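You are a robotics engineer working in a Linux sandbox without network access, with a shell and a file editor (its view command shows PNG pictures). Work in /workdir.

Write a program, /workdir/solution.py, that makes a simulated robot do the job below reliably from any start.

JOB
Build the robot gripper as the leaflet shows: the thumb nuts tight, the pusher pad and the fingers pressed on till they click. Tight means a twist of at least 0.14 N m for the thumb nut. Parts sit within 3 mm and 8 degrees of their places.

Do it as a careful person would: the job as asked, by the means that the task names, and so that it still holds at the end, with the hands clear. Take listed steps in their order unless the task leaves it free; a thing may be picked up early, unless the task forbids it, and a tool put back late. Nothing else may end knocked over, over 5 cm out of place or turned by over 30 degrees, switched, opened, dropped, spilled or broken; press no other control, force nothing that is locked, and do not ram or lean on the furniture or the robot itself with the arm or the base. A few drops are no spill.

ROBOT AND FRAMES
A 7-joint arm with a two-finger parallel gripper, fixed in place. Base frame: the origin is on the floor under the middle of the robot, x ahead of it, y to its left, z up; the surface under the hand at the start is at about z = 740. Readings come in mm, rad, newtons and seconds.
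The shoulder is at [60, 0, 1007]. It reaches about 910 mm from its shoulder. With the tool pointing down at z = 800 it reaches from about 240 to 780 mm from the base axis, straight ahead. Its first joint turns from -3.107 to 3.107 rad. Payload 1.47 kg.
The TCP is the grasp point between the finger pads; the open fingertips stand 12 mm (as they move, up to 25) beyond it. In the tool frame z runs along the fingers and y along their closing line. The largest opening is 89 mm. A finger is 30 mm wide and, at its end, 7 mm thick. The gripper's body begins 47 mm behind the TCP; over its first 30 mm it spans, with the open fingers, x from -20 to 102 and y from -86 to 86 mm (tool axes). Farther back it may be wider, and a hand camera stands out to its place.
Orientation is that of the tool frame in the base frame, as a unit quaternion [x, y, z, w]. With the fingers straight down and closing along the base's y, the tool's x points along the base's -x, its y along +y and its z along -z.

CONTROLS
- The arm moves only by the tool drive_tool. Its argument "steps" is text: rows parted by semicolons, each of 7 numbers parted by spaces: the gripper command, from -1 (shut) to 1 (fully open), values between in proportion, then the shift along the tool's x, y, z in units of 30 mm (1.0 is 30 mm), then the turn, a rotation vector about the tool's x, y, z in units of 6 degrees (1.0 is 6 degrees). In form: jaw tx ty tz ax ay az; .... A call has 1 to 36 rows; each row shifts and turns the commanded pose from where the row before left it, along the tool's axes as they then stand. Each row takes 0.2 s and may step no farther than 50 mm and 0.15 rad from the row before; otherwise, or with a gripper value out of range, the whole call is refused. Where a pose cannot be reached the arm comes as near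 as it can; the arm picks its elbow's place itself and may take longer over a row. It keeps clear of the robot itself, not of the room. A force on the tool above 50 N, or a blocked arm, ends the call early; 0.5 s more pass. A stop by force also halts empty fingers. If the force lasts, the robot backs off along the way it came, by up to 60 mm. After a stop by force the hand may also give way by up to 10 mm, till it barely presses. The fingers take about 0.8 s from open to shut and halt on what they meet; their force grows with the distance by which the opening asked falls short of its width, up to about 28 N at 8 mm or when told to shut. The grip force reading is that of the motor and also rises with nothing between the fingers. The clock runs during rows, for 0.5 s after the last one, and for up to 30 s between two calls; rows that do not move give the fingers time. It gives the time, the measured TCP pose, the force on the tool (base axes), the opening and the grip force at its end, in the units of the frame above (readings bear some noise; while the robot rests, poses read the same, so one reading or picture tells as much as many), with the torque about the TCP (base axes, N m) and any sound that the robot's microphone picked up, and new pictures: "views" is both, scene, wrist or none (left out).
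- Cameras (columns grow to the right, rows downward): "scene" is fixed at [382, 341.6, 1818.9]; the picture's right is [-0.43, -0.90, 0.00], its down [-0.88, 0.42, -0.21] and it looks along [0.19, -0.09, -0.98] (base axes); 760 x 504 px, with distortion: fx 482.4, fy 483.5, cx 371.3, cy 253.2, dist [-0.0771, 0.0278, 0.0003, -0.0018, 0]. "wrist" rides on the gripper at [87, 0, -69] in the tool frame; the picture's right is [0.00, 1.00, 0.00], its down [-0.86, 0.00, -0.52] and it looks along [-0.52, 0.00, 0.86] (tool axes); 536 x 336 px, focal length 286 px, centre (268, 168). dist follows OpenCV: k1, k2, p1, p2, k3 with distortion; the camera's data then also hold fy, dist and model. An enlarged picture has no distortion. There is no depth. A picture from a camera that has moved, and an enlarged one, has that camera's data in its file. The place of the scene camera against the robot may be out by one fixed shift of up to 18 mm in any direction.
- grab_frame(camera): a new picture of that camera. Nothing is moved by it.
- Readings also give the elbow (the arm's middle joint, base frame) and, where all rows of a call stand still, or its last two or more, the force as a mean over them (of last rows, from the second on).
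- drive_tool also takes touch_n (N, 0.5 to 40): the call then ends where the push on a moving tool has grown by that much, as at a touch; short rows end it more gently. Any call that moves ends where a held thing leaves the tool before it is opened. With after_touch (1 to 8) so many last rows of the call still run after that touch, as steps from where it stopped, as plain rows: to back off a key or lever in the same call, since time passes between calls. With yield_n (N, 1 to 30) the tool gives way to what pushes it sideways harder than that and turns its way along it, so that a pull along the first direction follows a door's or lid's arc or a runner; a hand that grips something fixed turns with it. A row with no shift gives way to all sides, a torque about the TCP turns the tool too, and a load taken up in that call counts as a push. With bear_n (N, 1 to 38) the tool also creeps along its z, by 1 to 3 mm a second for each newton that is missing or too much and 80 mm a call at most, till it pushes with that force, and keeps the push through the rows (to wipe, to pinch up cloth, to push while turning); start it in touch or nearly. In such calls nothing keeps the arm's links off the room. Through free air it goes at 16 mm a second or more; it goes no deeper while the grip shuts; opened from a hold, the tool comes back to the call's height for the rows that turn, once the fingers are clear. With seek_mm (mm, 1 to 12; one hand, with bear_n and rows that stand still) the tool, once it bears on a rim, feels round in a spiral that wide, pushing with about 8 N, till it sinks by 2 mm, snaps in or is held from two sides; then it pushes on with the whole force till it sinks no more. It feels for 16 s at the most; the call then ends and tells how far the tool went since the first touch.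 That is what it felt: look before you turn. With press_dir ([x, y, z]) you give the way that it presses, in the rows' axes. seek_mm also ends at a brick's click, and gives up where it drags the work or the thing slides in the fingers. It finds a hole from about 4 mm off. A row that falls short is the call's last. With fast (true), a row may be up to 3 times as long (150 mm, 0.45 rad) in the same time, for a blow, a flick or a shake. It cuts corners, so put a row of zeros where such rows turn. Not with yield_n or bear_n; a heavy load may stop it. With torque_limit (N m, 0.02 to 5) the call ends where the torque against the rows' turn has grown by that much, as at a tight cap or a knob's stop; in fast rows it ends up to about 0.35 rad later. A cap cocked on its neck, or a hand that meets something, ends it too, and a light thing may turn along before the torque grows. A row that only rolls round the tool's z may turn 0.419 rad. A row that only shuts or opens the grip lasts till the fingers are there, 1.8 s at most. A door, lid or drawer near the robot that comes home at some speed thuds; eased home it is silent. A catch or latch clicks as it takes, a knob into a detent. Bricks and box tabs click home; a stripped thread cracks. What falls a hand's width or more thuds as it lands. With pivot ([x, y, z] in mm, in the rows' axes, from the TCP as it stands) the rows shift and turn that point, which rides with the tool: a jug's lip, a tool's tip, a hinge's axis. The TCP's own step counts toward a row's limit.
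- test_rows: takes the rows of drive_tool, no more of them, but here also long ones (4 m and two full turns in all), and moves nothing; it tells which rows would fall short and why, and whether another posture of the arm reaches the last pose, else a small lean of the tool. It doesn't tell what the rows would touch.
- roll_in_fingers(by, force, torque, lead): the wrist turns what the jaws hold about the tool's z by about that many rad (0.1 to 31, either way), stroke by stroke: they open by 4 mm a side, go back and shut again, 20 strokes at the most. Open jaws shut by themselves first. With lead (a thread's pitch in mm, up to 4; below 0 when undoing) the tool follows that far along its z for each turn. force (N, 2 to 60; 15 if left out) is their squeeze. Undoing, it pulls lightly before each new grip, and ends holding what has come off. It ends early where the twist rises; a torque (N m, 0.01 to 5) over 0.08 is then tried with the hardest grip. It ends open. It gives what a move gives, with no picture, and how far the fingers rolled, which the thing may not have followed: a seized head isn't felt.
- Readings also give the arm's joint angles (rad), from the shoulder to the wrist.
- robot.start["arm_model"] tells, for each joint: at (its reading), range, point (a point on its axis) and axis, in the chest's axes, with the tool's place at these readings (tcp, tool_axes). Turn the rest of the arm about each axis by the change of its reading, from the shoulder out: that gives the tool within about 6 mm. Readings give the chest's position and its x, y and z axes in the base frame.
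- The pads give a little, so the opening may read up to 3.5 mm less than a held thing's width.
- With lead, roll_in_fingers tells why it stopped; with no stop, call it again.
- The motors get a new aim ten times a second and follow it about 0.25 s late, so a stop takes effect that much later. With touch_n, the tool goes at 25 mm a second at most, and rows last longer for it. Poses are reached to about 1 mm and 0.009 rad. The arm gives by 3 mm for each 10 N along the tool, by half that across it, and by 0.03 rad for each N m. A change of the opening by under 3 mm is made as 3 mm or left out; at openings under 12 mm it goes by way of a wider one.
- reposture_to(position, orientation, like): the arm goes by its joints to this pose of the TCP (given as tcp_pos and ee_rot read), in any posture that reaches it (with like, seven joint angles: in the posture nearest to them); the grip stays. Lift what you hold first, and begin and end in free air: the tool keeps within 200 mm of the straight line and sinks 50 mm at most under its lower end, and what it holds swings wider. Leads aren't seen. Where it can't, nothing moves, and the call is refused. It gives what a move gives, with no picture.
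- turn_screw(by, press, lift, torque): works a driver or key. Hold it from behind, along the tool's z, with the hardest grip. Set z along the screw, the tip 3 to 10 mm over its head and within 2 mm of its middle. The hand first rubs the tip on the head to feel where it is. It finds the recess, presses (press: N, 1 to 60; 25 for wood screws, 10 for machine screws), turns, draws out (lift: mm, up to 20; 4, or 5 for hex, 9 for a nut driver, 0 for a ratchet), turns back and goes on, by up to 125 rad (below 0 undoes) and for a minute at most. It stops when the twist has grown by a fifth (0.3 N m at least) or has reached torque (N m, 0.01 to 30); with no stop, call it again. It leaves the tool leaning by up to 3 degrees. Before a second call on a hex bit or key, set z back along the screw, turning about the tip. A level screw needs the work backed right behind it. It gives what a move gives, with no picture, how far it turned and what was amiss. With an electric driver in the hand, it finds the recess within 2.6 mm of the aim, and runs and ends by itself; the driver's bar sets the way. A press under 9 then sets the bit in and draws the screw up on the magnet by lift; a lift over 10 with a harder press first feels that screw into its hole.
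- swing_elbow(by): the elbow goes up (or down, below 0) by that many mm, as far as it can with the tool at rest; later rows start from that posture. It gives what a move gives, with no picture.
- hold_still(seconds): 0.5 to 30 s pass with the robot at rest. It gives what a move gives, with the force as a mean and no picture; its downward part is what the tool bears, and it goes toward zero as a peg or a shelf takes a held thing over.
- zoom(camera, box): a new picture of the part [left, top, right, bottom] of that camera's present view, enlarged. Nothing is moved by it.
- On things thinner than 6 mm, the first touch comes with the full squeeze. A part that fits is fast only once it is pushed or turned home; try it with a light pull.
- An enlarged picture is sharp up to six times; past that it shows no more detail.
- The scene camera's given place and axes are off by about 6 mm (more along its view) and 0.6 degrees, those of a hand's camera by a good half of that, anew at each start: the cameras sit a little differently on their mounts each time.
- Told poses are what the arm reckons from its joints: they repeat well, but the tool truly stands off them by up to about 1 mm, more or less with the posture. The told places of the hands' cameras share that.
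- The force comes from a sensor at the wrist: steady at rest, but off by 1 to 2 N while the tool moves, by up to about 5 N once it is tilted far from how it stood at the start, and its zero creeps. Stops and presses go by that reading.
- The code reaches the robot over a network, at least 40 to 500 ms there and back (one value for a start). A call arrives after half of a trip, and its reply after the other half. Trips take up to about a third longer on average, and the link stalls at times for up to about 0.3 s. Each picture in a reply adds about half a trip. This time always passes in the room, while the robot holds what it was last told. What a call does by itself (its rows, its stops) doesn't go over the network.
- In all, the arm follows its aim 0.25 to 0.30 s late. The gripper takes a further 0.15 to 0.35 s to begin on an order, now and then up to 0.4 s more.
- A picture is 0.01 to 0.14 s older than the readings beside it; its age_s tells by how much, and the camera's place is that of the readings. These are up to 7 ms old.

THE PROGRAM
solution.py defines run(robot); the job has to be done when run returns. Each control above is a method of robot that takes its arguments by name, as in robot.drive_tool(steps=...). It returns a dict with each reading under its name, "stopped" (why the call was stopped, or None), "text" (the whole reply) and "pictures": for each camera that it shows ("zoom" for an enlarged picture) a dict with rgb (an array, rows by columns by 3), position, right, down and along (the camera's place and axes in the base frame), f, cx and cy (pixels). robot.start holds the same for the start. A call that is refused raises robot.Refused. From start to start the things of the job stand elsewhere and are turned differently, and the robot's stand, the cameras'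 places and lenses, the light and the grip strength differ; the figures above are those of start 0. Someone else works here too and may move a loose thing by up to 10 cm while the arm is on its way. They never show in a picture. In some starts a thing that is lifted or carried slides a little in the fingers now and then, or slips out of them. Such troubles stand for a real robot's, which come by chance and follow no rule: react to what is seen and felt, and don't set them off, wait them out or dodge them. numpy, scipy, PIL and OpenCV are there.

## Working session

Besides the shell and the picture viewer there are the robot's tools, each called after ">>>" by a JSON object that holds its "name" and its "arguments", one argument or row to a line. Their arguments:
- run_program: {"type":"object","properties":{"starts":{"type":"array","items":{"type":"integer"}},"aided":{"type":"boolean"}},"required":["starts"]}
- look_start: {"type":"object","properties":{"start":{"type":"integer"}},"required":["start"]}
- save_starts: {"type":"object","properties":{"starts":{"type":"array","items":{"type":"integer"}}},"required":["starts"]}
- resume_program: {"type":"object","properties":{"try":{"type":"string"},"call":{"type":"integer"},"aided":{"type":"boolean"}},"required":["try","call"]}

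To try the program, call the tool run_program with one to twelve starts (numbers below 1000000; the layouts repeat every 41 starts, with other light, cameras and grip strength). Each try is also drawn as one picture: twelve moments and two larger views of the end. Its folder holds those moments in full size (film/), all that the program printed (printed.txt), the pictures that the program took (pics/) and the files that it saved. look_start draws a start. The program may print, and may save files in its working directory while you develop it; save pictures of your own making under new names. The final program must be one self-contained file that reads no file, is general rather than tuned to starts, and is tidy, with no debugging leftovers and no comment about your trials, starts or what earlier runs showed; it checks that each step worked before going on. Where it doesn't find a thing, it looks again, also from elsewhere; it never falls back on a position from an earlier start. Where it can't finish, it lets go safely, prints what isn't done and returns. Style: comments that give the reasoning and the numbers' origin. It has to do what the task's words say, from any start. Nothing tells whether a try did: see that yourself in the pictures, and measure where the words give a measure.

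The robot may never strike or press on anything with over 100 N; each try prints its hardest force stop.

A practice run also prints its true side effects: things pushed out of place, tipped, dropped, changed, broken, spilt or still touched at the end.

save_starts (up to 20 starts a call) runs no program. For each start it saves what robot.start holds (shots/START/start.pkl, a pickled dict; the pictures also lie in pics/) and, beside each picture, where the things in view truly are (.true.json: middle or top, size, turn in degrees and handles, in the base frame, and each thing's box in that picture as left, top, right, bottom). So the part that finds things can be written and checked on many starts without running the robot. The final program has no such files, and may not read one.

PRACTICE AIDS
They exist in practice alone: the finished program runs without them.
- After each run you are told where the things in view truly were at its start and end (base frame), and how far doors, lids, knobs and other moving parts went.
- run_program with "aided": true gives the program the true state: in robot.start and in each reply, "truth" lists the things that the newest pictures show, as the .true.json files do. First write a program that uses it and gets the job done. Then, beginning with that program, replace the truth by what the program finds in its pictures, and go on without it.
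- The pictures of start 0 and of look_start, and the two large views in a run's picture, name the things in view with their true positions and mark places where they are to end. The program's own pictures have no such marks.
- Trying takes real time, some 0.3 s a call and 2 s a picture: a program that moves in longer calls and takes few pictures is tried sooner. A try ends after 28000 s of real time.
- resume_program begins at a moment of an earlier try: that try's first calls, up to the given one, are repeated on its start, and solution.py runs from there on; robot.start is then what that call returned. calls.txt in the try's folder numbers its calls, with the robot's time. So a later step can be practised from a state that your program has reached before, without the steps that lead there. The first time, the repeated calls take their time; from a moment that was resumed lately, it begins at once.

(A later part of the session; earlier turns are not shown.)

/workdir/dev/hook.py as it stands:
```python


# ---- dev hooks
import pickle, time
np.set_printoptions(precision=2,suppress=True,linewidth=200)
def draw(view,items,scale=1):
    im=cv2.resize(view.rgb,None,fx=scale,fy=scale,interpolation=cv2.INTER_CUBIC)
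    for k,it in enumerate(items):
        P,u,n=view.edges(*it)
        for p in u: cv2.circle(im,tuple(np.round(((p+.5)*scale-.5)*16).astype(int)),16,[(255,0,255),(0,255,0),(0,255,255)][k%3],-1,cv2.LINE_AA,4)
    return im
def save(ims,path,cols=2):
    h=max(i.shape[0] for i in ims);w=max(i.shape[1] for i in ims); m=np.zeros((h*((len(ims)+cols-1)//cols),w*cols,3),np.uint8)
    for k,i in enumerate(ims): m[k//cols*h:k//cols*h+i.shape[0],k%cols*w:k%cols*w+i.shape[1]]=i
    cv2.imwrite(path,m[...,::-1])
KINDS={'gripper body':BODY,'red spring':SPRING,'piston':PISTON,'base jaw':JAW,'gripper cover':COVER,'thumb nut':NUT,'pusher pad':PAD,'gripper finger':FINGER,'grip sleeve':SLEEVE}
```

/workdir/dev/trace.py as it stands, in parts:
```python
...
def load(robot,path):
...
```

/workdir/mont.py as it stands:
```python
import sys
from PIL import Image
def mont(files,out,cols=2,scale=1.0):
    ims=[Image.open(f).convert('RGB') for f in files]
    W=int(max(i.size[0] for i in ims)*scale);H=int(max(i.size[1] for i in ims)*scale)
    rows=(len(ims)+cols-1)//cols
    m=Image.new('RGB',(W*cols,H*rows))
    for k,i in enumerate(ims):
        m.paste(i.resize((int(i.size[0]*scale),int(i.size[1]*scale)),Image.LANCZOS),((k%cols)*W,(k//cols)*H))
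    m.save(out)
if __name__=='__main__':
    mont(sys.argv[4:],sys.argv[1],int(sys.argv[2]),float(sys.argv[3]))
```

```bash
cd /workdir; for d in runs/015_*; do echo $d; grep -E "^(placed|cal)" $d/trace.txt | cut -c1-150; done
```

```text
runs/015_start1
cal [ 0.55 -4.11  1.23 -0.02  0.14 -0.28] body [567.28  82.05 741.88] 108.6976785445139
placed spring [-0.25  0.73 -1.6   0.    0.   -0.  ] J [ 0.41  0.26 -0.26  2.01  0.08  0.88  1.35] real 154
placed piston [ 0.31  0.1  -0.53  0.    0.    0.  ] J [ 0.35  0.23 -0.21  1.97  0.06  0.95  1.36] real 216
placed jaw [-0.34  0.08 -0.06  0.    0.   -0.18] J [ 0.35  0.21 -0.11  2.02  0.03  0.9   1.48] real 315
placed jaw [ 0.44  0.13 -0.45  0.    0.   -0.48] J [-0.02  0.13  0.13  2.13 -0.02  0.88 -0.72] real 367
placed jaw [-3.07 -2.67 -0.49  0.    0.    0.71] J [ 0.04  0.35  0.1   1.82 -0.04  0.97  0.37] real 478
placed cover [ 1.58  2.67 -0.61  0.    0.   -1.8 ] J [ 0.05  0.17  0.12  2.07 -0.02  0.82 -0.14] real 608
placed thumb nut [-0.12 -0.49 -0.66  0.    0.    0.  ] J [ 0.14  0.19 -0.07  1.92  0.02  1.03 -0.01] real 990
placed thumb nut [ 0.86  0.47 -0.06  0.    0.    0.  ] J [ 0.26  0.28 -0.05  1.8   0.02  1.06 -0.01] real 1427
runs/015_start2
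cal [-3.25  0.74  3.   -0.53  0.14  0.18] body [594.2  172.12 740.61] 32.16618615126025
placed spring [ 0.77  0.28 -2.44  0.    0.   -0.  ] J [ 0.3   0.43  0.02  1.75 -0.01  1.   -0.24] real 145
placed piston [-0.64  0.06 -0.65  0.    0.    0.  ] J [ 0.28  0.38  0.03  1.77 -0.02  1.01 -0.23] real 198
placed jaw [-0.34 -0.3  -0.45  0.    0.    0.53] J [ 0.26  0.51  0.09  1.58 -0.04  1.05 -0.22] real 284
placed jaw [-0.65 -0.36  0.46  0.    0.   -0.61] J [ 0.4   0.3  -0.04  1.9   0.    0.95  0.84] real 334
placed jaw [ 0.07 -0.21 -0.    0.    0.   -0.02] J [ 0.05  0.36  0.21  1.82 -0.09  0.97 -1.31] real 376
runs/015_start3
cal [-0.58  1.99 -4.34 -0.06 -0.21  0.01] body [487.31  59.14 740.88] 75.30925756813957
placed spring [-0.55 -0.35 -1.39  0.    0.    0.  ] J [-0.09 -0.    0.22  2.34  0.01  0.79 -1.19] real 151
placed piston [-0.91 -0.21 -0.4   0.    0.    0.  ] J [-0.06 -0.03  0.19  2.31  0.01  0.87 -1.18] real 215
placed jaw [ 0.59 -0.13  0.75  0.    0.    0.03] J [ 0.01  0.04  0.21  2.24 -0.01  0.87 -1.09] real 299
placed jaw [-1.15 -0.08  0.54  0.    0.   -0.19] J [-0.06 -0.16  0.18  2.46  0.04  0.83 -0.17] real 346
placed jaw [ 0.87  0.06  0.01  0.    0.   -0.37] J [-0.08  0.06  0.15  2.22 -0.01  0.86  0.85] real 389
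placed cover [-3.97  1.71 -0.23  0.    0.   -0.51] J [-0.09 -0.04  0.22  2.31  0.01  0.87  0.39] real 522
placed thumb nut [-0.13 -0.11  0.64  0.    0.   -0.  ] J [ 0.   -0.14  0.03  2.31  0.01  0.97 -0.  ] real 886
placed thumb nut [ 0.33  0.38 -0.9   0.    0.    0.  ] J [0.12 0.05 0.03 2.09 0.   1.   0.  ] real 1271
placed thumb nut [ 0.21  0.65  0.57  0.    0.   -0.  ] J [ 0.2  -0.18  0.02  2.34 -0.    0.98  0.  ] real 1713
placed pusher pad [ 0.1   0.23 -0.14  0.    0.    0.  ] J [ 0.05 -0.05  0.08  2.31  0.01  0.88 -1.18] real 1807
placed finger [ 1.16 -0.46  1.13  0.    0.    0.6 ] J [ 0.1   0.    0.12  2.23 -0.01  0.9  -1.09] real 1928
placed finger [0.06 0.12 1.37 0.   0.   0.76] J [-0.03 -0.17  0.14  2.4   0.03  0.92 -0.19] real 2023
placed finger [0.97 0.29 0.99 0.   0.   0.05] J [-0.04  0.01  0.12  2.21 -0.    0.93  0.86] real 2111
placed sleeve [ 0.18  0.19 -0.01  0.    0.    0.  ] J [-0.   -0.03  0.22  2.19 -0.02  1.   -1.09] real 2175
placed sleeve [-1.22  0.01  1.26  0.    0.    0.  ] J [ 0.   -0.2   0.11  2.38  0.04  0.97 -0.19] real 2234
runs/015_start4
cal [-0.31  2.31 -2.32  0.2   0.19 -0.34] body [554.93  22.87 740.93] 58.00941023015258
placed spring [-0.29  0.48 -1.78  0.    0.    0.  ] J [-0.01  0.2   0.05  2.1  -0.02  0.84 -0.95] real 143
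placed piston [-0.21  0.05 -0.45  0.    0.   -0.  ] J [-0.    0.16  0.05  2.06 -0.01  0.92 -0.95] real 195
placed jaw [-0.32 -0.16  0.28  0.    0.    0.18] J [ 0.02  0.25  0.1   1.97 -0.04  0.92 -0.88] real 282
placed jaw [ 0.47  0.25 -0.25  0.    0.   -0.37] J [-0.02  0.06  0.07  2.22 -0.01  0.87  0.09] real 328
placed jaw [-0.93 -0.21  0.03  0.    0.   -0.1 ] J [-0.24  0.24  0.23  2.   -0.07  0.92 -2.03] real 364
placed cover [-2.61  1.31 -0.23  0.    0.   -0.36] J [ 0.17  0.17 -0.13  2.06  0.03  0.92  0.58] real 452
placed thumb nut [ 0.16 -0.34  0.54  0.    0.    0.  ] J [-0.01  0.04 -0.03  2.11  0.    0.99 -0.  ] real 838
placed thumb nut [ 0.46 -0.4  -1.7   0.    0.   -0.  ] J [ 0.04  0.26 -0.01  1.83  0.01  1.06 -0.01] real 1235
placed thumb nut [-0.19  0.54  0.19  0.    0.    0.  ] J [ 0.09  0.06  0.04  2.09 -0.01  0.99  0.01] real 1665
placed pusher pad [ 0.15  0.03 -0.02  0.    0.   -0.  ] J [-0.06  0.15  0.1   2.06 -0.02  0.93 -0.95] real 1745
placed finger [ 0.99 -0.03  1.17  0.    0.    0.8 ] J [-0.03  0.21  0.13  1.97 -0.03  0.98 -0.92] real 1881
placed finger [-0.06 -0.18  1.    0.    0.   -1.39] J [-0.07 -0.    0.12  2.25 -0.    0.87  0.11] real 1963
placed finger [ 0.59  0.22  0.32  0.    0.   -0.08] J [-0.    0.19 -0.01  1.98  0.    0.98  1.07] real 2056
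placed sleeve [ 0.25 -0.36  0.09  0.    0.   -0.  ] J [-0.12  0.19  0.24  1.93 -0.06  1.03 -0.88] real 2093
placed sleeve [-0.11 -0.12  0.19  0.    0.   -0.  ] J [-0.04  0.02  0.08  2.14  0.    0.99  0.09] real 2147
placed sleeve [ 0.13 -0.1   0.32  0.    0.    0.  ] J [ 0.07  0.16 -0.09  1.97  0.01  1.    1.05] real 2204
```

```bash
cd /workdir && awk '/=== step 4/,/=== step 6/' runs/015_start1/trace.txt | cut -c1-250; echo; awk '/=== step 8/,0' runs/015_start1/trace.txt | cut -c1-200 | head -24
```

```text
=== step 4 jaw at call 92
  #93 drive 22  t=208 p=[449.4 342.5 873.9] F=[-0.5  0.   0.4] w=37.6  
  v023 jaw sup=0.75 at=[449.82 348.65 762.31] yaw=-86.1 d=[-1.86  1.13  0.41  0.    0.   -0.52] px/mm=3.7
  v024 jaw sup=0.57 at=[450.43 339.09 761.74] yaw=93.8 d=[ 2.28 -1.01 -0.17  0.    0.   -0.61] px/mm=3.8
  #95 drive 10 {'touch_n': 6} t=212 p=[449.9 342.9 805.2] F=[-0.3  0.3  0.6] w=37.6  
  #96 drive 1  t=214 p=[449.9 342.9 805.2] F=[-0.1  0.5  0.6] w=13.9  
  #97 drive 5  t=216 p=[450.2 343.5 835.1] F=[-0.5  0.3 -1.9] w=13.9  
  #98 drive 17  t=220 p=[607.6  73.7 907.9] F=[ 0.   0.1 -1.4] w=13.9  
  v025 jaw sup=0.84 at=[601.67  74.67 864.  ] yaw=-10.8 d=[-0.53 -0.54 -0.93 -0.25  0.16  0.81] px/mm=4.3
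  v026 body sup=0.80 at=[567.26  81.77 741.78] yaw=108.7 d=[-0.88 -0.25 -0.1   0.    0.    0.09] px/mm=2.5
  #101 drive 6  t=222 p=[609.1  73.3 853.7] F=[ 0.1  0.7 -1.3] w=13.9  
  #102 drive 13 {'touch_n': 5} t=224 p=[608.4  73.8 848.5] F=[-1.2  0.5  0.2] w=13.9 stopped in row 5: TOUCH 
  #103 drive 10 {'touch_n': 10} t=226 p=[608.1  73.7 847.3] F=[ 0.   0.3 -1.3] w=13.9 stopped in row 4: TOUCH 
  #104 drive 3 {'bear_n': 8, 'seek_mm': 3, 'press_dir': [-0.010159275418457049, -0.000938857176602238, 0.9999479524806145]} t=244 p=[603.1  72.1 833.3] F=[0.3 2.2 7.4] w=13.9  
     TEXT 0.0, 1.0]]
  #105 drive 1  t=246 p=[603.   72.1 833.2] F=[ 0.   0.4 -0.1] w=25.7  
  #106 drive 5  t=248 p=[600.5  71.1 852.1] F=[-0.3  0.1  0.3] w=25.7  
  #107 drive 4  t=250 p=[608.6  73.6 888.4] F=[-0.1  0.9  0.4] w=59.7  
  v027 jaw sup=0.53 at=[598.93  72.74 789.29] yaw=-10.5 d=[-3.07 -2.67 -0.49  0.    0.    0.71] px/mm=4.4
placed jaw [-3.07 -2.67 -0.49  0.    0.    0.71] J [ 0.04  0.35  0.1   1.82 -0.04  0.97  0.37] real 478
=== step 5 cover at call 108
  #109 drive 16  t=256 p=[572.9 485.1 865.2] F=[-0.3  0.2  0.2] w=59.7  
  v028 cover sup=0.88 at=[577.22 486.26 761.75] yaw=3.9 d=[ 0.14 -1.29 -0.43  0.    0.   -0.08] px/mm=2.2
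  #111 drive 9 {'touch_n': 6} t=261 p=[578.6 487.3 795.3] F=[-0.3  0.2  0. ] w=59.7  
  #112 drive 1  t=263 p=[578.5 487.4 795.5] F=[ 0.  -0.4  0.1] w=36.0  
  #113 drive 5  t=265 p=[578.4 486.7 825.6] F=[-0.2  0.3 -2.7] w=36.0  
  #114 drive 19  t=269 p=[483.2  53.5 899.1] F=[-0.2  0.2 -2.3] w=36.0  
  v029 cover sup=0.69 at=[481.96  52.74 865.72] yaw=108.8 d=[ 0.25  0.05  0.09 -0.07 -0.08 -0.07] px/mm=2.6
  v030 body sup=0.76 at=[563.64  81.51 741.96] yaw=108.1 d=[ 0.91  3.51  0.08  0.    0.   -0.67] px/mm=1.6
  #117 drive 7  t=272 p=[565.5  81.6 877.8] F=[-0.1  0.4 -2.5] w=36.0  
  #118 drive 22 {'touch_n': 5} t=277 p=[565.3  81.4 843.4] F=[-0.4  0.4 -1.6] w=36.0 stopped in row 20: TOUCH 
  #119 drive 5 {'touch_n': 10} t=279 p=[565.4  81.4 843.1] F=[-0.4 -0.4 -1.7] w=36.0 stopped in row 5: TOUCH 
  #120 drive 3 {'bear_n': 8, 'seek_mm': 3, 'press_dir': [-0.07945694990996466, 0.0034655117625544893, 0.9968322744269617]} t=296 p=[560.9  82.2 839.4] F=[7.3 6.1 5.1] w=36.0  
     TEXT 01, 0.0001, 1.0]]
  #121 drive 1  t=298 p=[561.2  81.3 839. ] F=[ 0.4 -1.9 -1. ] w=38.1  
  #122 drive 5  t=300 p=[556.4  78.2 858.1] F=[-0.5  0.   0.3] w=38.4  
  #123 drive 4  t=302 p=[565.4  82.6 894.7] F=[-0.1  0.1  0.1] w=59.7  
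  v031 cover sup=0.57 at=[560.61  82.18 805.36] yaw=106.3 d=[ 1.58  2.67 -0.61  0.    0.   -1.8 ] px/mm=2.5
placed cover [ 1.58  2.67 -0.61  0.    0.   -1.8 ] J [ 0.05  0.17  0.12  2.07 -0.02  0.82 -0.14] real 608
=== step 6 thumb nut at call 124

=== step 8 thumb nut at call 211
  #212 drive 15  t=748 p=[ 560.5 -251.1  861.4] F=[-0.2  1.  -0.3] w=43.5  
  v049 thumb nut sup=0.32 at=[ 560.19 -254.68  762.03] yaw=-0.0 d=[ 0.34 -4.23  0.18  0.    0.    0.  ] px/mm=6.7
  #214 drive 6  t=751 p=[ 560.  -250.6  999.9] F=[-0.5  0.7  0. ] w=43.5  
  #215 drive 13  t=754 p=[ 719.    70.5 1064.8] F=[-0.6  0.8  0.1] w=88.7  
  v050 thumb nut sup=0.18 at=[884.07  92.68 761.86] yaw=-0.0 d=[8.15 5.78 0.   0.   0.   0.  ] px/mm=4.6
  #217 drive 8  t=757 p=[ 533.4   -6.2 1064.3] F=[-0.5  0.6 -0.6] w=88.7  
  v051 thumb nut sup=0.34 at=[589.72  -1.36 761.86] yaw=-0.0 d=[-1.89  4.87 -0.01  0.    0.    0.  ] px/mm=4.4
  #219 drive 8  t=760 p=[ 719.    68.6 1064.5] F=[-0.2  0.9 -0.2] w=88.7  
  v052 thumb nut sup=0.07 at=[842.62  78.73 741.88] yaw=-0.0 d=[ 6.62 -2.13 -0.    0.    0.    0.  ] px/mm=4.3
  #221 drive 4  t=762 p=[ 711.2  118.8 1065.8] F=[-0.4  0.5 -0.2] w=88.7  
  v053 thumb nut sup=0.30 at=[803.8  136.59 741.87] yaw=-0.0 d=[8.24 2.53 0.01 0.   0.   0.  ] px/mm=4.2
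  #223 repos   t=764 p=[ 416.9  130.4 1065.2] F=[-0.3  1.1  0.4] w=88.7  
  #224 drive 7  t=766 p=[ 336.5  248.1 1064.4] F=[-0.2  0.5 -0.3] w=88.7  
  #226 drive 9  t=769 p=[ 431.2   38.6 1065. ] F=[-0.3  1.  -0.2] w=88.7  
  #228 drive 9  t=772 p=[ 382.7 -185.8 1065.3] F=[ 0.4  1.3 -0.5] w=88.7  
  #230 drive 7  t=775 p=[ 498.2 -274.2 1064.8] F=[-0.6  0.5  0.1] w=88.7  
  #232 drive 9  t=778 p=[ 574.1  -62.4 1065.8] F=[-0.4  0.6  0.2] w=88.7  
  #234 drive 9  t=780 p=[ 548.8  168.3 1064.6] F=[-0.1  0.6 -0.1] w=88.7  
  #236 drive 9  t=783 p=[ 424.5  365.3 1065.4] F=[-0.1  0.5  0.2] w=88.7  
  #238 drive 7  t=786 p=[ 548.1  439.5 1064.9] F=[-0.1  0.7 -0.2] w=88.7  
  #240 drive 10  t=789 p=[ 680.3  212.9 1065.1] F=[-0.5  0.5  0.2] w=88.7  
  #242 drive 10  t=792 p=[ 715.7  -46.3 1064.9] F=[ 0.3  1.  -0.8] w=88.7  
  #244 drive 10  t=795 p=[ 644.2 -297.7 1065.2] F=[-0.1  0.7 -0.3] w=88.7  
```

```bash
cd /workdir && for s in 2 3 4; do echo S$s; awk '/=== step 5/,/=== step 6/' runs/015_start$s/trace.txt | tail -n +6| cut -c1-250; done; echo; awk '/=== step 15/,0' runs/015_start3/trace.txt | cut -c1-200 | head -24
```

```text
S2
  #106 drive 5  t=223 p=[627.6 476.  825.7] F=[-0.2 -0.2 -2.6] w=36.0  
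  #107 drive 17  t=227 p=[507.1 168.9 897.8] F=[-0.2 -0.5 -2.3] w=36.0  
  v029 cover sup=0.68 at=[504.36 168.92 862.6 ] yaw=-87.4 d=[-0.31 -0.15 -0.04 -0.   -0.11  0.13] px/mm=2.5
  v030 body sup=0.68 at=[593.93 171.75 740.52] yaw=31.9 d=[-0.29 -0.12 -0.09  0.    0.   -0.29] px/mm=1.6
  #110 drive 7  t=230 p=[597.3 171.3 878.4] F=[-0.5 -0.4 -2.1] w=36.0  
  #111 drive 22 {'touch_n': 5} t=235 p=[596.  171.8 842.9] F=[ 0.2 -0.1 -1. ] w=36.0 stopped in row 21: TOUCH 
  #112 drive 5 {'touch_n': 10} t=236 p=[596.6 172.  842.6] F=[-3.  -0.5  7.3] w=36.0  
  #113 drive 3 {'bear_n': 8, 'seek_mm': 3, 'press_dir': [-0.17393465491957572, 0.005022322268527721, 0.984744389218359]} t=253 p=[596.4 171.9 842.8] F=[2.  0.1 4.5] w=36.0  
     TEXT 0]]
S3
  #107 drive 4  t=237 p=[556.9 442.1 824.3] F=[ 0.1 -0.3 -2.6] w=35.9  
  #108 drive 18  t=241 p=[400.2  82.4 898. ] F=[ 0.  -0.3 -2.5] w=35.9  
  v029 cover sup=0.64 at=[400.39  81.67 863.79] yaw=75.3 d=[-0.   -0.16 -0.27  0.16 -0.02 -0.09] px/mm=2.6
  v030 body sup=0.72 at=[487.54  59.21 741.1 ] yaw=75.3 d=[ 0.3  -0.53  0.22  0.    0.    0.04] px/mm=1.5
  #111 drive 7  t=244 p=[487.6  59.6 877.6] F=[ 0.2 -0.3 -2.6] w=35.9  
  #112 drive 22 {'touch_n': 5} t=249 p=[487.6  59.3 842.6] F=[ 0.3 -0.4 -2.6] w=35.9 stopped in row 20: TOUCH 
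  #113 drive 5 {'touch_n': 10} t=251 p=[487.5  59.2 842.3] F=[-0.1 -0.7 -2.2] w=35.9 stopped in row 4: TOUCH 
  #114 drive 3 {'bear_n': 8, 'seek_mm': 3, 'press_dir': [-0.0012154433269562538, 0.006205158037618771, 0.9999800091558066]} t=264 p=[485.1  55.6 838.4] F=[ 1.6 -0.4 -2.4] w=35.9 stopped in row 3: it sank and bears again, or is held from two sides 
     TEXT 0.0, 1.0]] | stopped in row 3: it sank and bears again, or is held from two sides; the commanded pose is now the measured one
  #115 drive 1  t=266 p=[485.1  55.  838.7] F=[-0.4 -2.8  0.1] w=38.0  
  #116 drive 5  t=268 p=[485.   55.9 863.4] F=[ 0.2 -0.4 -0.2] w=38.5  
  #117 drive 3  t=269 p=[487.4  59.4 894.1] F=[-0.1 -0.2 -0.4] w=59.5  
  v031 cover sup=0.51 at=[484.87  55.81 804.87] yaw=74.8 d=[-3.97  1.71 -0.23  0.    0.   -0.51] px/mm=2.5
placed cover [-3.97  1.71 -0.23  0.    0.   -0.51] J [-0.09 -0.04  0.22  2.31  0.01  0.87  0.39] real 522
=== step 6 thumb nut at call 118
S4
  #106 drive 4  t=213 p=[607.8 367.1 823.5] F=[ 0.   0.6 -2.3] w=36.0  
  #107 drive 16  t=217 p=[478.4  70.2 897.7] F=[-0.1  0.4 -2.4] w=36.0  
  v029 cover sup=0.72 at=[477.4   70.55 863.82] yaw=58.1 d=[ 0.14  0.07  0.41 -0.02  0.06  0.03] px/mm=2.6
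  v030 body sup=0.79 at=[554.64  22.63 741.11] yaw=58.1 d=[-0.14  0.23  0.18  0.    0.    0.1 ] px/mm=1.5
  #110 drive 7  t=219 p=[554.8  22.1 877.1] F=[ 0.2  0.3 -2.3] w=36.0  
  #111 drive 22 {'touch_n': 5} t=224 p=[554.4  22.5 842.6] F=[-0.1  0.4 -1.8] w=36.0 stopped in row 20: TOUCH 
  #112 drive 5 {'touch_n': 10} t=225 p=[555.2  22.6 842.7] F=[-0.7  0.1 -1.4] w=36.0 stopped in row 4: TOUCH 
  #113 drive 3 {'bear_n': 8, 'seek_mm': 3, 'press_dir': [0.002745043588055665, -0.004942676737154087, 0.9999840172134614]} t=232 p=[552.3  20.1 839.5] F=[ 0.7  0.4 -2.3] w=36.0 stopped in row 3: it sank and bears again, or is held from two sides 
     TEXT 0.0, 1.0]] | head pan, tilt: [-0.298, 0.723] | stopped in row 3: it sank and bears again, or is held from two sides; the commanded pose is now the measured one
  #114 drive 1  t=233 p=[552.1  19.6 839.8] F=[-1.6 -1.2  1. ] w=38.1  
  #115 drive 5  t=235 p=[551.9  19.4 864.4] F=[-0.4  0.5  0.2] w=38.5  
  #116 drive 3  t=236 p=[555.5  22.5 894.2] F=[0.2 0.4 0. ] w=59.5  
  v031 cover sup=0.67 at=[552.15  21.11 804.88] yaw=57.7 d=[-2.61  1.31 -0.23  0.    0.   -0.36] px/mm=2.5
placed cover [-2.61  1.31 -0.23  0.    0.   -0.36] J [ 0.17  0.17 -0.13  2.06  0.03  0.92  0.58] real 452
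=== step 6 thumb nut at call 117

=== step 15 sleeve at call 297
  #298 drive 16  t=1092 p=[ 518.2 -340.6  867.2] F=[-0.1 -0.8  0.3] w=42.1  
  v084 sleeve sup=0.94 at=[ 516.77 -340.97  760.66] yaw=-0.0 d=[-0.07 -0.08 -0.2   0.    0.    0.  ] px/mm=6.6
  #300 drive 11 {'touch_n': 6} t=1096 p=[ 517.3 -340.5  795.9] F=[ 0.  -0.7  0.3] w=42.1  
  #301 drive 1  t=1098 p=[ 517.3 -340.6  796.1] F=[ 0.  -0.7  0.6] w=17.2  
  #302 drive 5  t=1100 p=[ 515.9 -340.8  827. ] F=[-0.1 -1.1  0.1] w=16.9  
  #303 drive 17  t=1103 p=[511.7 -81.  915.4] F=[-0.1 -0.6  0.2] w=0.0 stopped in row 11: the held thing left the tool ['heard: thud']
```

```bash
cd /workdir && awk '/=== step 6/,/=== step 8/' runs/015_start1/trace.txt | cut -c1-180 | grep -v TEXT | head -90; python3 mont.py /tmp/m.png 4 0.75 runs/015_start1/v03[2-9].jpg runs/015_start1/v04[0-9].jpg
```

```text
=== step 6 thumb nut at call 124
  #125 drive 16  t=307 p=[ 585.1 -307.7  860. ] F=[-0.4  0.2  0.4] w=43.5  
  v032 thumb nut sup=0.86 at=[ 583.71 -307.57  760.63] yaw=-0.0 d=[-1.01  0.3  -1.18  0.    0.    0.  ] px/mm=6.7
  #127 drive 11 {'touch_n': 6} t=311 p=[ 584.1 -306.8  789.8] F=[-0.2  0.3 -0.1] w=43.5  
  #128 drive 1  t=313 p=[ 584.1 -306.8  789.9] F=[-0.2  0.2 -0.2] w=0.0  
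  #129 drive 1  t=315 p=[ 584.1 -306.8  789.9] F=[-0.1  0.2 -0.2] w=43.5  
  #130 drive 4  t=316 p=[ 583.5 -308.5  859.7] F=[-0.2  0.2 -0.1] w=43.5  
  #131 drive 9  t=319 p=[ 576.8 -138.9  861. ] F=[0.1 0.4 0. ] w=43.5  
  v033 thumb nut sup=0.89 at=[ 574.6  -138.03  761.95] yaw=-0.0 d=[-0.99  0.71  0.14  0.    0.    0.  ] px/mm=6.8
  #133 drive 11 {'touch_n': 6} t=323 p=[ 574.8 -137.5  790.8] F=[-0.3  0.2  0. ] w=43.5  
  #134 drive 1  t=325 p=[ 574.8 -137.5  790.8] F=[-0.3  0.1 -0.2] w=18.9  
  #135 drive 5  t=327 p=[ 574.2 -137.6  820.8] F=[-0.4  0.8 -0.4] w=18.9  
  #136 drive 14  t=330 p=[578.8  38.1 893.8] F=[-0.2  0.3 -0.4] w=18.9  
  v034 thumb nut sup=0.89 at=[579.28  38.93 864.61] yaw=108.1 d=[ 0.61 -0.62 -0.32  0.12  0.48  0.  ] px/mm=9.8
  v035 body sup=0.57 at=[560.41  82.09 741.7 ] yaw=107.9 d=[ 1.56  2.89 -0.18  0.    0.   -0.2 ] px/mm=2.6
  v036 stud sup=1.00 at=[574.44  39.81 805.74] yaw=107.9 d=[ 0.46 -0.37  0.04  0.    0.    0.  ] px/mm=9.5
  #140 drive 5  t=333 p=[575.1  38.9 856.1] F=[-0.4  0.1 -0.1] w=18.9  
  #141 drive 7 {'touch_n': 5} t=335 p=[574.1  38.7 849. ] F=[-0.2 -0.1  0.3] w=18.9 stopped in row 6: TOUCH 
  #142 drive 1  t=336 p=[574.1  38.7 849. ] F=[0.2 0.2 0. ] w=31.6  
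  #143 drive 5  t=338 p=[573.9  38.8 873.4] F=[-0.1  0.1  0. ] w=31.6  
  #144 drive 3  t=340 p=[574.8  39.1 898.5] F=[-0.2  0.4 -0.1] w=59.7  
  v037 thumb nut sup=0.94 at=[574.63  39.88 819.13] yaw=107.9 d=[ 0.01 -0.2  -0.61  0.    0.    0.  ] px/mm=9.4
  #146 drive 13  t=343 p=[574.9  40.4 873.7] F=[-0.1  0.2  0. ] w=31.6  
  #147 drive 7 {'touch_n': 5} t=346 p=[573.8  39.3 849.5] F=[-0.7  0.4  0.1] w=31.6  
  #148 roll_  {'by': 31, 'force': 15, 'torque': 0.2, 'lead': 1.0} t=408 p=[574.   39.9 847.6] F=[0.2 1.  0.1] w=29.6  
  #149 roll_  {'by': 31, 'force': 15, 'torque': 0.2, 'lead': 1.0} t=468 p=[573.4  39.6 844.3] F=[ 0.5  1.  -0.1] w=28.7  
  #150 roll_  {'by': 31, 'force': 15, 'torque': 0.2, 'lead': 1.0} t=500 p=[574.   40.1 843.6] F=[0.2 0.3 0.3] w=28.7 the twist at the wrist rose to the torque asked for 
  #151 drive 4  t=502 p=[573.9  39.9 898.9] F=[0.5 0.3 0.1] w=28.7  
  v038 thumb nut sup=0.88 at=[574.94  39.84 813.08] yaw=107.9 d=[-0.12 -0.49 -0.66  0.    0.    0.  ] px/mm=9.5
  #153 repos   t=505 p=[574.   40.5 929.2] F=[0.4 0.7 0.2] w=28.7  
placed thumb nut [-0.12 -0.49 -0.66  0.    0.    0.  ] J [ 0.14  0.19 -0.07  1.92  0.02  1.03 -0.01] real 990
=== step 7 thumb nut at call 153
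  #154 drive 12  t=509 p=[ 580.8 -224.4  860.9] F=[0.5 0.6 0.2] w=43.5  
  v039 thumb nut sup=0.87 at=[ 578.97 -222.82  760.92] yaw=-0.0 d=[-2.39  1.11 -0.9   0.    0.    0.  ] px/mm=6.7
  #156 drive 11 {'touch_n': 6} t=513 p=[ 581.  -223.   792.2] F=[0.1 0.4 0.7] w=43.5 stopped in row 11: TOUCH 
  #157 drive 1  t=514 p=[ 581.2 -222.8  792.3] F=[0.1 0.4 0.8] w=43.5  
  #158 drive 4  t=516 p=[ 578.7 -222.5  860. ] F=[0.4 0.5 0.6] w=43.5  
  #159 drive 7  t=518 p=[ 578.  -222.6 1000. ] F=[ 0.5  0.5 -0.1] w=43.5  
  #160 drive 12  t=521 p=[ 718.9   70.1 1066.4] F=[0.1 0.7 0.1] w=88.7  
  v040 thumb nut sup=0.18 at=[884.12  92.91 761.84] yaw=-0.0 d=[ 7.8   5.93 -0.03  0.    0.    0.  ] px/mm=4.6
  #162 drive 11  t=525 p=[ 528.   300.6 1064.9] F=[0.3 0.4 0.6] w=88.7  
  v041 thumb nut sup=0.00 at=[584.04 325.79 741.88] yaw=-0.0 d=[ 8. -6.  0.  0.  0.  0.] px/mm=4.2
  #164 drive 4  t=526 p=[ 496.5  343.7 1065.4] F=[-0.2  0.6  0.5] w=88.7  
  v042 thumb nut sup=0.00 at=[537.07 384.42 741.89] yaw=-0.0 d=[-5.  5.  0.  0.  0.  0.] px/mm=4.2
  #166 repos   t=529 p=[ 417.4  130.1 1064.7] F=[-0.2  0.8  0.2] w=88.7  
  #167 drive 7  t=532 p=[ 336.6  249.1 1065.4] F=[0.5 0.5 0.4] w=88.7  
  #169 drive 9  t=535 p=[ 430.1   38.3 1065. ] F=[0.3 0.9 0.6] w=88.7  
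  #171 drive 9  t=538 p=[ 382. -186. 1065.] F=[0.2 0.8 0.3] w=88.7  
  #173 drive 7  t=541 p=[ 498.7 -274.2 1065.2] F=[0.3 0.8 0.4] w=88.7  
  #175 drive 9  t=544 p=[ 573.1  -62.4 1064.7] F=[0.1 0.2 0.4] w=88.7  
  #177 drive 9  t=546 p=[ 548.5  168.2 1065. ] F=[0.1 0.6 0. ] w=88.7  
  #179 drive 9  t=549 p=[ 425.2  365.5 1064.6] F=[-0.2  0.5  0.2] w=88.7  
  #181 drive 7  t=552 p=[ 548.9  439.2 1064.6] F=[ 0.   0.7 -0.2] w=88.7  
  #183 drive 10  t=555 p=[ 680.9  214.2 1065.1] F=[ 0.1  1.2 -0.2] w=88.7  
  #185 drive 10  t=558 p=[ 715.6  -45.2 1065.5] F=[-0.3  0.7  0.2] w=88.7  
  #187 drive 10  t=561 p=[ 644.6 -298.1 1065.1] F=[0.1 1.  0. ] w=88.7  
  #189 drive 10  t=565 p=[ 581.  -223.2  860.5] F=[0.5 0.8 0.9] w=44.0  
  v043 thumb nut sup=0.83 at=[ 579.4  -222.88  761.13] yaw=-0.0 d=[-1.92  1.14 -0.69  0.    0.    0.  ] px/mm=6.7
  #191 drive 11 {'touch_n': 6} t=570 p=[ 580.8 -223.1  792.4] F=[1.2 0.7 2.3] w=44.0  
  #192 drive 1  t=571 p=[ 580.2 -222.9  790.2] F=[ 0.1  0.8 -0.2] w=18.9  
  #193 drive 4  t=573 p=[ 579.  -223.4  819.4] F=[-0.1  0.8  0.3] w=18.9  
  #194 drive 16  t=577 p=[588.8 116.3 895. ] F=[0.4 0.5 0.1] w=18.9  
  v044 thumb nut sup=0.89 at=[588.32 114.69 866.22] yaw=-132.0 d=[ 0.71 -0.17  0.07 -0.34 -0.89  0.  ] px/mm=9.8
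  v045 body sup=0.55 at=[561.77  82.78 742.23] yaw=107.8 d=[ 0.24 -1.51  0.35  0.    0.   -0.09] px/mm=2.5
  v046 stud sup=0.95 at=[592.   116.11 806.27] yaw=-132.2 d=[ 0.01 -0.    0.04  0.    0.    0.  ] px/mm=9.6
  #198 drive 5  t=580 p=[592.4 117.  857.3] F=[0.6 0.8 0.1] w=18.9  
  #199 drive 7 {'touch_n': 5} t=582 p=[592.3 116.7 849.2] F=[-0.4  0.4  0.7] w=18.9 stopped in row 7: TOUCH 
  #200 drive 1  t=583 p=[592.4 116.7 849.3] F=[0.3 0.4 0.5] w=31.6  
  #201 drive 5  t=585 p=[592.3 117.1 874.4] F=[ 0.2  1.1 -0.1] w=31.6  
  #202 drive 3  t=586 p=[592.3 117.2 898.4] F=[0.2 1.  0.3] w=59.7  
  v047 thumb nut sup=0.93 at=[591.55 115.37 818.71] yaw=-132.2 d=[ 0.86  0.16 -1.56  0.    0.    0.  ] px/mm=9.4
  #204 drive 7  t=589 p=[592.  116.3 875. ] F=[-0.2  0.7  0.5] w=31.6  
  #205 drive 7 {'touch_n': 5} t=591 p=[591.9 115.4 850.3] F=[0.4 0.8 0.5] w=31.6  
  #206 roll_  {'by': 31, 'force': 15, 'torque': 0.2, 'lead': 1.0} t=654 p=[590.9 115.7 845.7] F=[0.3 0.6 0.1] w=29.6  
  #207 roll_  {'by': 31, 'force': 15, 'torque': 0.2, 'lead': 1.0} t=714 p=[591.  115.6 841.8] F=[-0.1  0.4 -0.1] w=28.7  
  #208 roll_  {'by': 31, 'force': 15, 'torque': 0.2, 'lead': 1.0} t=739 p=[591.  115.5 840.9] F=[ 0.1  1.2 -0.2] w=28.7 the twist at the wrist rose to the torque asked for 
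  #209 drive 4  t=740 p=[591.3 115.3 896.1] F=[-0.4  1.1 -0.5] w=28.7  
  v048 thumb nut sup=0.85 at=[591.78 115.15 814.21] yaw=-132.2 d=[ 0.86  0.47 -0.06  0.    0.    0.  ] px/mm=9.5
  #211 repos   t=744 p=[590.7 115.3 926.1] F=[ 0.   0.2 -0.4] w=28.7  
placed thumb nut [ 0.86  0.47 -0.06  0.    0.    0.  ] J [ 0.26  0.28 -0.05  1.8   0.02  1.06 -0.01] real 1427
=== step 8 thumb nut at call 211
```

View /tmp/m.png

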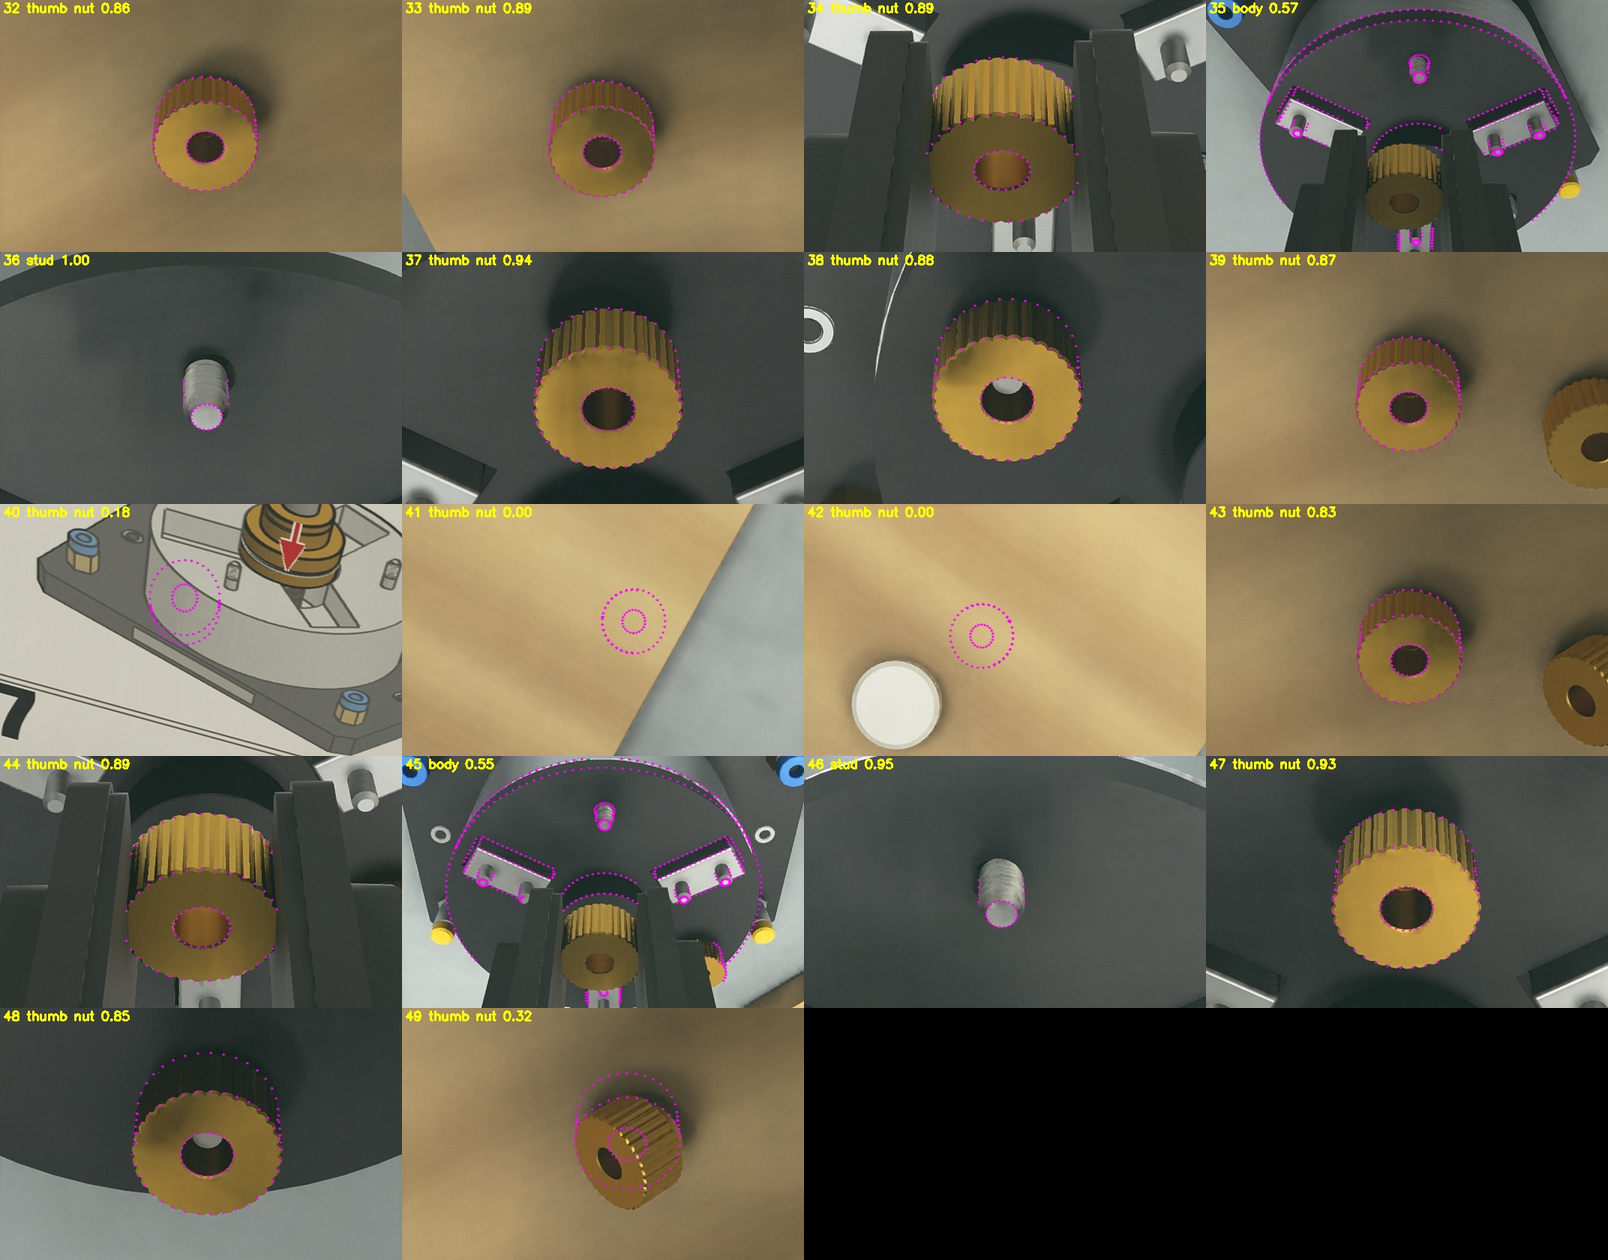

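```bash
cd /workdir && for s in 3 4; do echo S$s; awk '/=== step 9/,0' runs/015_start$s/trace.txt | grep -E "===|touch_n': (5|10|22|30|32)|placed|bear" | cut -c1-150; done; cat > dev/t3.py <<'E'
import sys,glob
exec(open('src/a_geometry.py').read()+open('src/b_vision.py').read()+open('src/c_arm.py').read()+open('dev/hook.py').read())
for d in sys.argv[1:]:
    out=[]
    for f in sorted(glob.glob(d+'/v*.pkl')):
        v=pickle.load(open(f,'rb'))
        if tuple(v['sigma'])[:3]==(1.5,1.5,0.7):
            H=inv(v['tool'])@v['pose']; out.append(f"{v['kind'][:3]} {H[1,3]:.2f}")
    print(d,' '.join(out))
E
python3 dev/t3.py runs/015_*
```

```text
S3
=== step 9 pusher pad at call 187
  #201 drive 9 {'touch_n': 5} t=879 p=[485.4  56.1 860.3] F=[-0.6 -1.   0.6] w=25.5 stopped in row 9: TOUCH 
  #202 drive 10 {'touch_n': 30} t=882 p=[485.7  56.7 859.2] F=[-8.3 -1.3 16.2] w=25.5  
  #208 drive 24 {'touch_n': 32} t=897 p=[486.2  56.6 869.1] F=[-12.2  -2.   23.8] w=0.0  ['heard: snap']
placed pusher pad [ 0.1   0.23 -0.14  0.    0.    0.  ] J [ 0.05 -0.05  0.08  2.31  0.01  0.88 -1.18] real 1807
=== step 10 finger at call 210
  #221 drive 8 {'touch_n': 5} t=934 p=[496.1  96.3 848.4] F=[-0.5 -0.9  0.6] w=16.1 stopped in row 8: TOUCH 
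  #222 drive 11 {'touch_n': 30} t=937 p=[496.4  96.5 847.2] F=[-8.5 -2.5 16.9] w=16.1  ['heard: snap']
placed finger [ 1.16 -0.46  1.13  0.    0.    0.6 ] J [ 0.1   0.    0.12  2.23 -0.01  0.9  -1.09] real 1928
=== step 11 finger at call 227
  #238 drive 9 {'touch_n': 5} t=966 p=[446.1  46.3 848.3] F=[-0.4 -1.   0.6] w=16.1 stopped in row 9: TOUCH 
  #239 drive 10 {'touch_n': 30} t=969 p=[446.3  46.3 847.8] F=[-9.5 -1.7 19.7] w=16.1  
  #245 drive 24 {'touch_n': 32} t=983 p=[456.1  48.5 879.8] F=[-7.6 -0.8 25.7] w=0.0  
placed finger [0.06 0.12 1.37 0.   0.   0.76] J [-0.03 -0.17  0.14  2.4   0.03  0.92 -0.19] real 2023
=== step 12 finger at call 247
  #258 drive 9 {'touch_n': 5} t=1009 p=[514.5  27.1 848.4] F=[-0.6 -0.6  0.8] w=16.1 stopped in row 9: TOUCH 
  #259 drive 10 {'touch_n': 30} t=1012 p=[515.   27.3 847.9] F=[-7.  -0.6 17.1] w=16.1  
  #265 drive 24 {'touch_n': 32} t=1026 p=[510.7  32.8 879.4] F=[-10.3  -1.   24.7] w=0.0  ['heard: snap']
placed finger [0.97 0.29 0.99 0.   0.   0.05] J [-0.04  0.01  0.12  2.21 -0.    0.93  0.86] real 2111
=== step 13 sleeve at call 267
  #278 drive 16 {'touch_n': 22} t=1052 p=[494.5  90.9 871. ] F=[-1.7 -3.1  5.3] w=16.9  
placed sleeve [ 0.18  0.19 -0.01  0.    0.    0.  ] J [-0.   -0.03  0.22  2.19 -0.02  1.   -1.09] real 2175
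=== step 14 sleeve at call 282
  #293 drive 16 {'touch_n': 22} t=1082 p=[453.1  47.6 871.8] F=[-1.4 -0.6  6.2] w=16.9  
placed sleeve [-1.22  0.01  1.26  0.    0.    0.  ] J [ 0.   -0.2   0.11  2.38  0.04  0.97 -0.19] real 2234
=== step 15 sleeve at call 297
S4
=== step 9 pusher pad at call 186
  #197 drive 9 {'touch_n': 5} t=816 p=[553.5  21.2 860.2] F=[-0.8 -0.2  3.5] w=25.9  
  #198 drive 10 {'touch_n': 30} t=818 p=[554.2  21.8 858.4] F=[-6.1 -0.1 16. ] w=25.9  
  #204 drive 24 {'touch_n': 32} t=832 p=[553.7  22.3 869.4] F=[-9.9  1.1 23. ] w=0.0  ['heard: snap']
placed pusher pad [ 0.15  0.03 -0.02  0.    0.   -0.  ] J [-0.06  0.15  0.1   2.06 -0.02  0.93 -0.95] real 1745
=== step 10 finger at call 206
  #217 drive 8 {'touch_n': 5} t=866 p=[575.3  57.  847.8] F=[-0.6  0.   3.5] w=16.1  
  #218 drive 10 {'touch_n': 30} t=869 p=[575.8  57.1 847.5] F=[-6.3  0.1 16.8] w=16.1  
  #224 drive 24 {'touch_n': 32} t=882 p=[572.3  50.5 879.6] F=[-8.8 -1.1 21.7] w=0.0  ['heard: snap']
placed finger [ 0.99 -0.03  1.17  0.    0.    0.8 ] J [-0.03  0.21  0.13  1.97 -0.03  0.98 -0.92] real 1881
=== step 11 finger at call 226
  #237 drive 8 {'touch_n': 5} t=903 p=[510.9  23.1 851.5] F=[0.1 0.2 0.6] w=16.1 stopped in row 7: TOUCH 
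  #238 drive 4 {'touch_n': 10} t=904 p=[511.   23.1 851.2] F=[-2.3 -0.4  8.9] w=16.1  
  #239 drive 11 {'touch_n': 30} t=907 p=[511.8  23.  847.3] F=[-3.3 -1.3 17.4] w=16.1  ['heard: snap']
placed finger [-0.06 -0.18  1.    0.    0.   -1.39] J [-0.07 -0.    0.12  2.25 -0.    0.87  0.11] real 1963
=== step 12 finger at call 244
  #255 drive 9 {'touch_n': 5} t=934 p=[572.  -14.2 848.1] F=[-0.2  0.4  0.5] w=16.1 stopped in row 9: TOUCH 
  #256 drive 10 {'touch_n': 30} t=937 p=[573.  -14.1 847.6] F=[-6.4  0.2 15.1] w=16.1  
  #262 drive 24 {'touch_n': 32} t=951 p=[570.3  -7.7 879.4] F=[-6.1  1.1 20.7] w=0.0  ['heard: snap']
placed finger [ 0.59  0.22  0.32  0.    0.   -0.08] J [-0.    0.19 -0.01  1.98  0.    0.98  1.07] real 2056
=== step 13 sleeve at call 264
  #275 drive 16 {'touch_n': 22} t=974 p=[572.2  50.4 871.4] F=[-2.1  0.2  5.2] w=17.5  
placed sleeve [ 0.25 -0.36  0.09  0.    0.   -0.  ] J [-0.12  0.19  0.24  1.93 -0.06  1.03 -0.88] real 2093
=== step 14 sleeve at call 279
  #290 drive 16 {'touch_n': 22} t=1001 p=[519.2  22.6 871. ] F=[-1.8  0.2  5.9] w=16.8  
placed sleeve [-0.11 -0.12  0.19  0.    0.   -0.  ] J [-0.04  0.02  0.08  2.14  0.    0.99  0.09] real 2147
=== step 15 sleeve at call 294
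  #305 drive 16 {'touch_n': 22} t=1027 p=[569.1  -8.5 870.8] F=[-2.8  0.7  7.2] w=16.8  
placed sleeve [ 0.13 -0.1   0.32  0.    0.    0.  ] J [ 0.07  0.16 -0.09  1.97  0.01  1.    1.05] real 2204
=== step 16 end at call 309
runs/015_start1 spr 0.65 pis -0.07 jaw 0.17 jaw -0.35 jaw 0.16 cov -0.03 thu -0.02 thu -0.10
runs/015_start2 spr 0.29 pis -0.25 jaw 0.07 jaw -0.34 jaw 0.07 cov -0.07
runs/015_start3 spr 0.25 pis 0.40 jaw 0.44 jaw 0.35 jaw 0.39 cov 0.26 thu 0.18 thu 0.47 thu 0.64 pus 0.24 fin 0.34 fin -0.02 fin 0.34 sle 0.41 sle 0.46
runs/015_start4 spr -0.09 pis -0.17 jaw -0.30 jaw -0.12 jaw -0.18 cov -0.06 thu -0.18 thu -0.13 thu 0.11 pus 0.03 fin 0.08 fin 0.38 fin -0.13 sle -0.08 sle -0.08 sle 0.09
```

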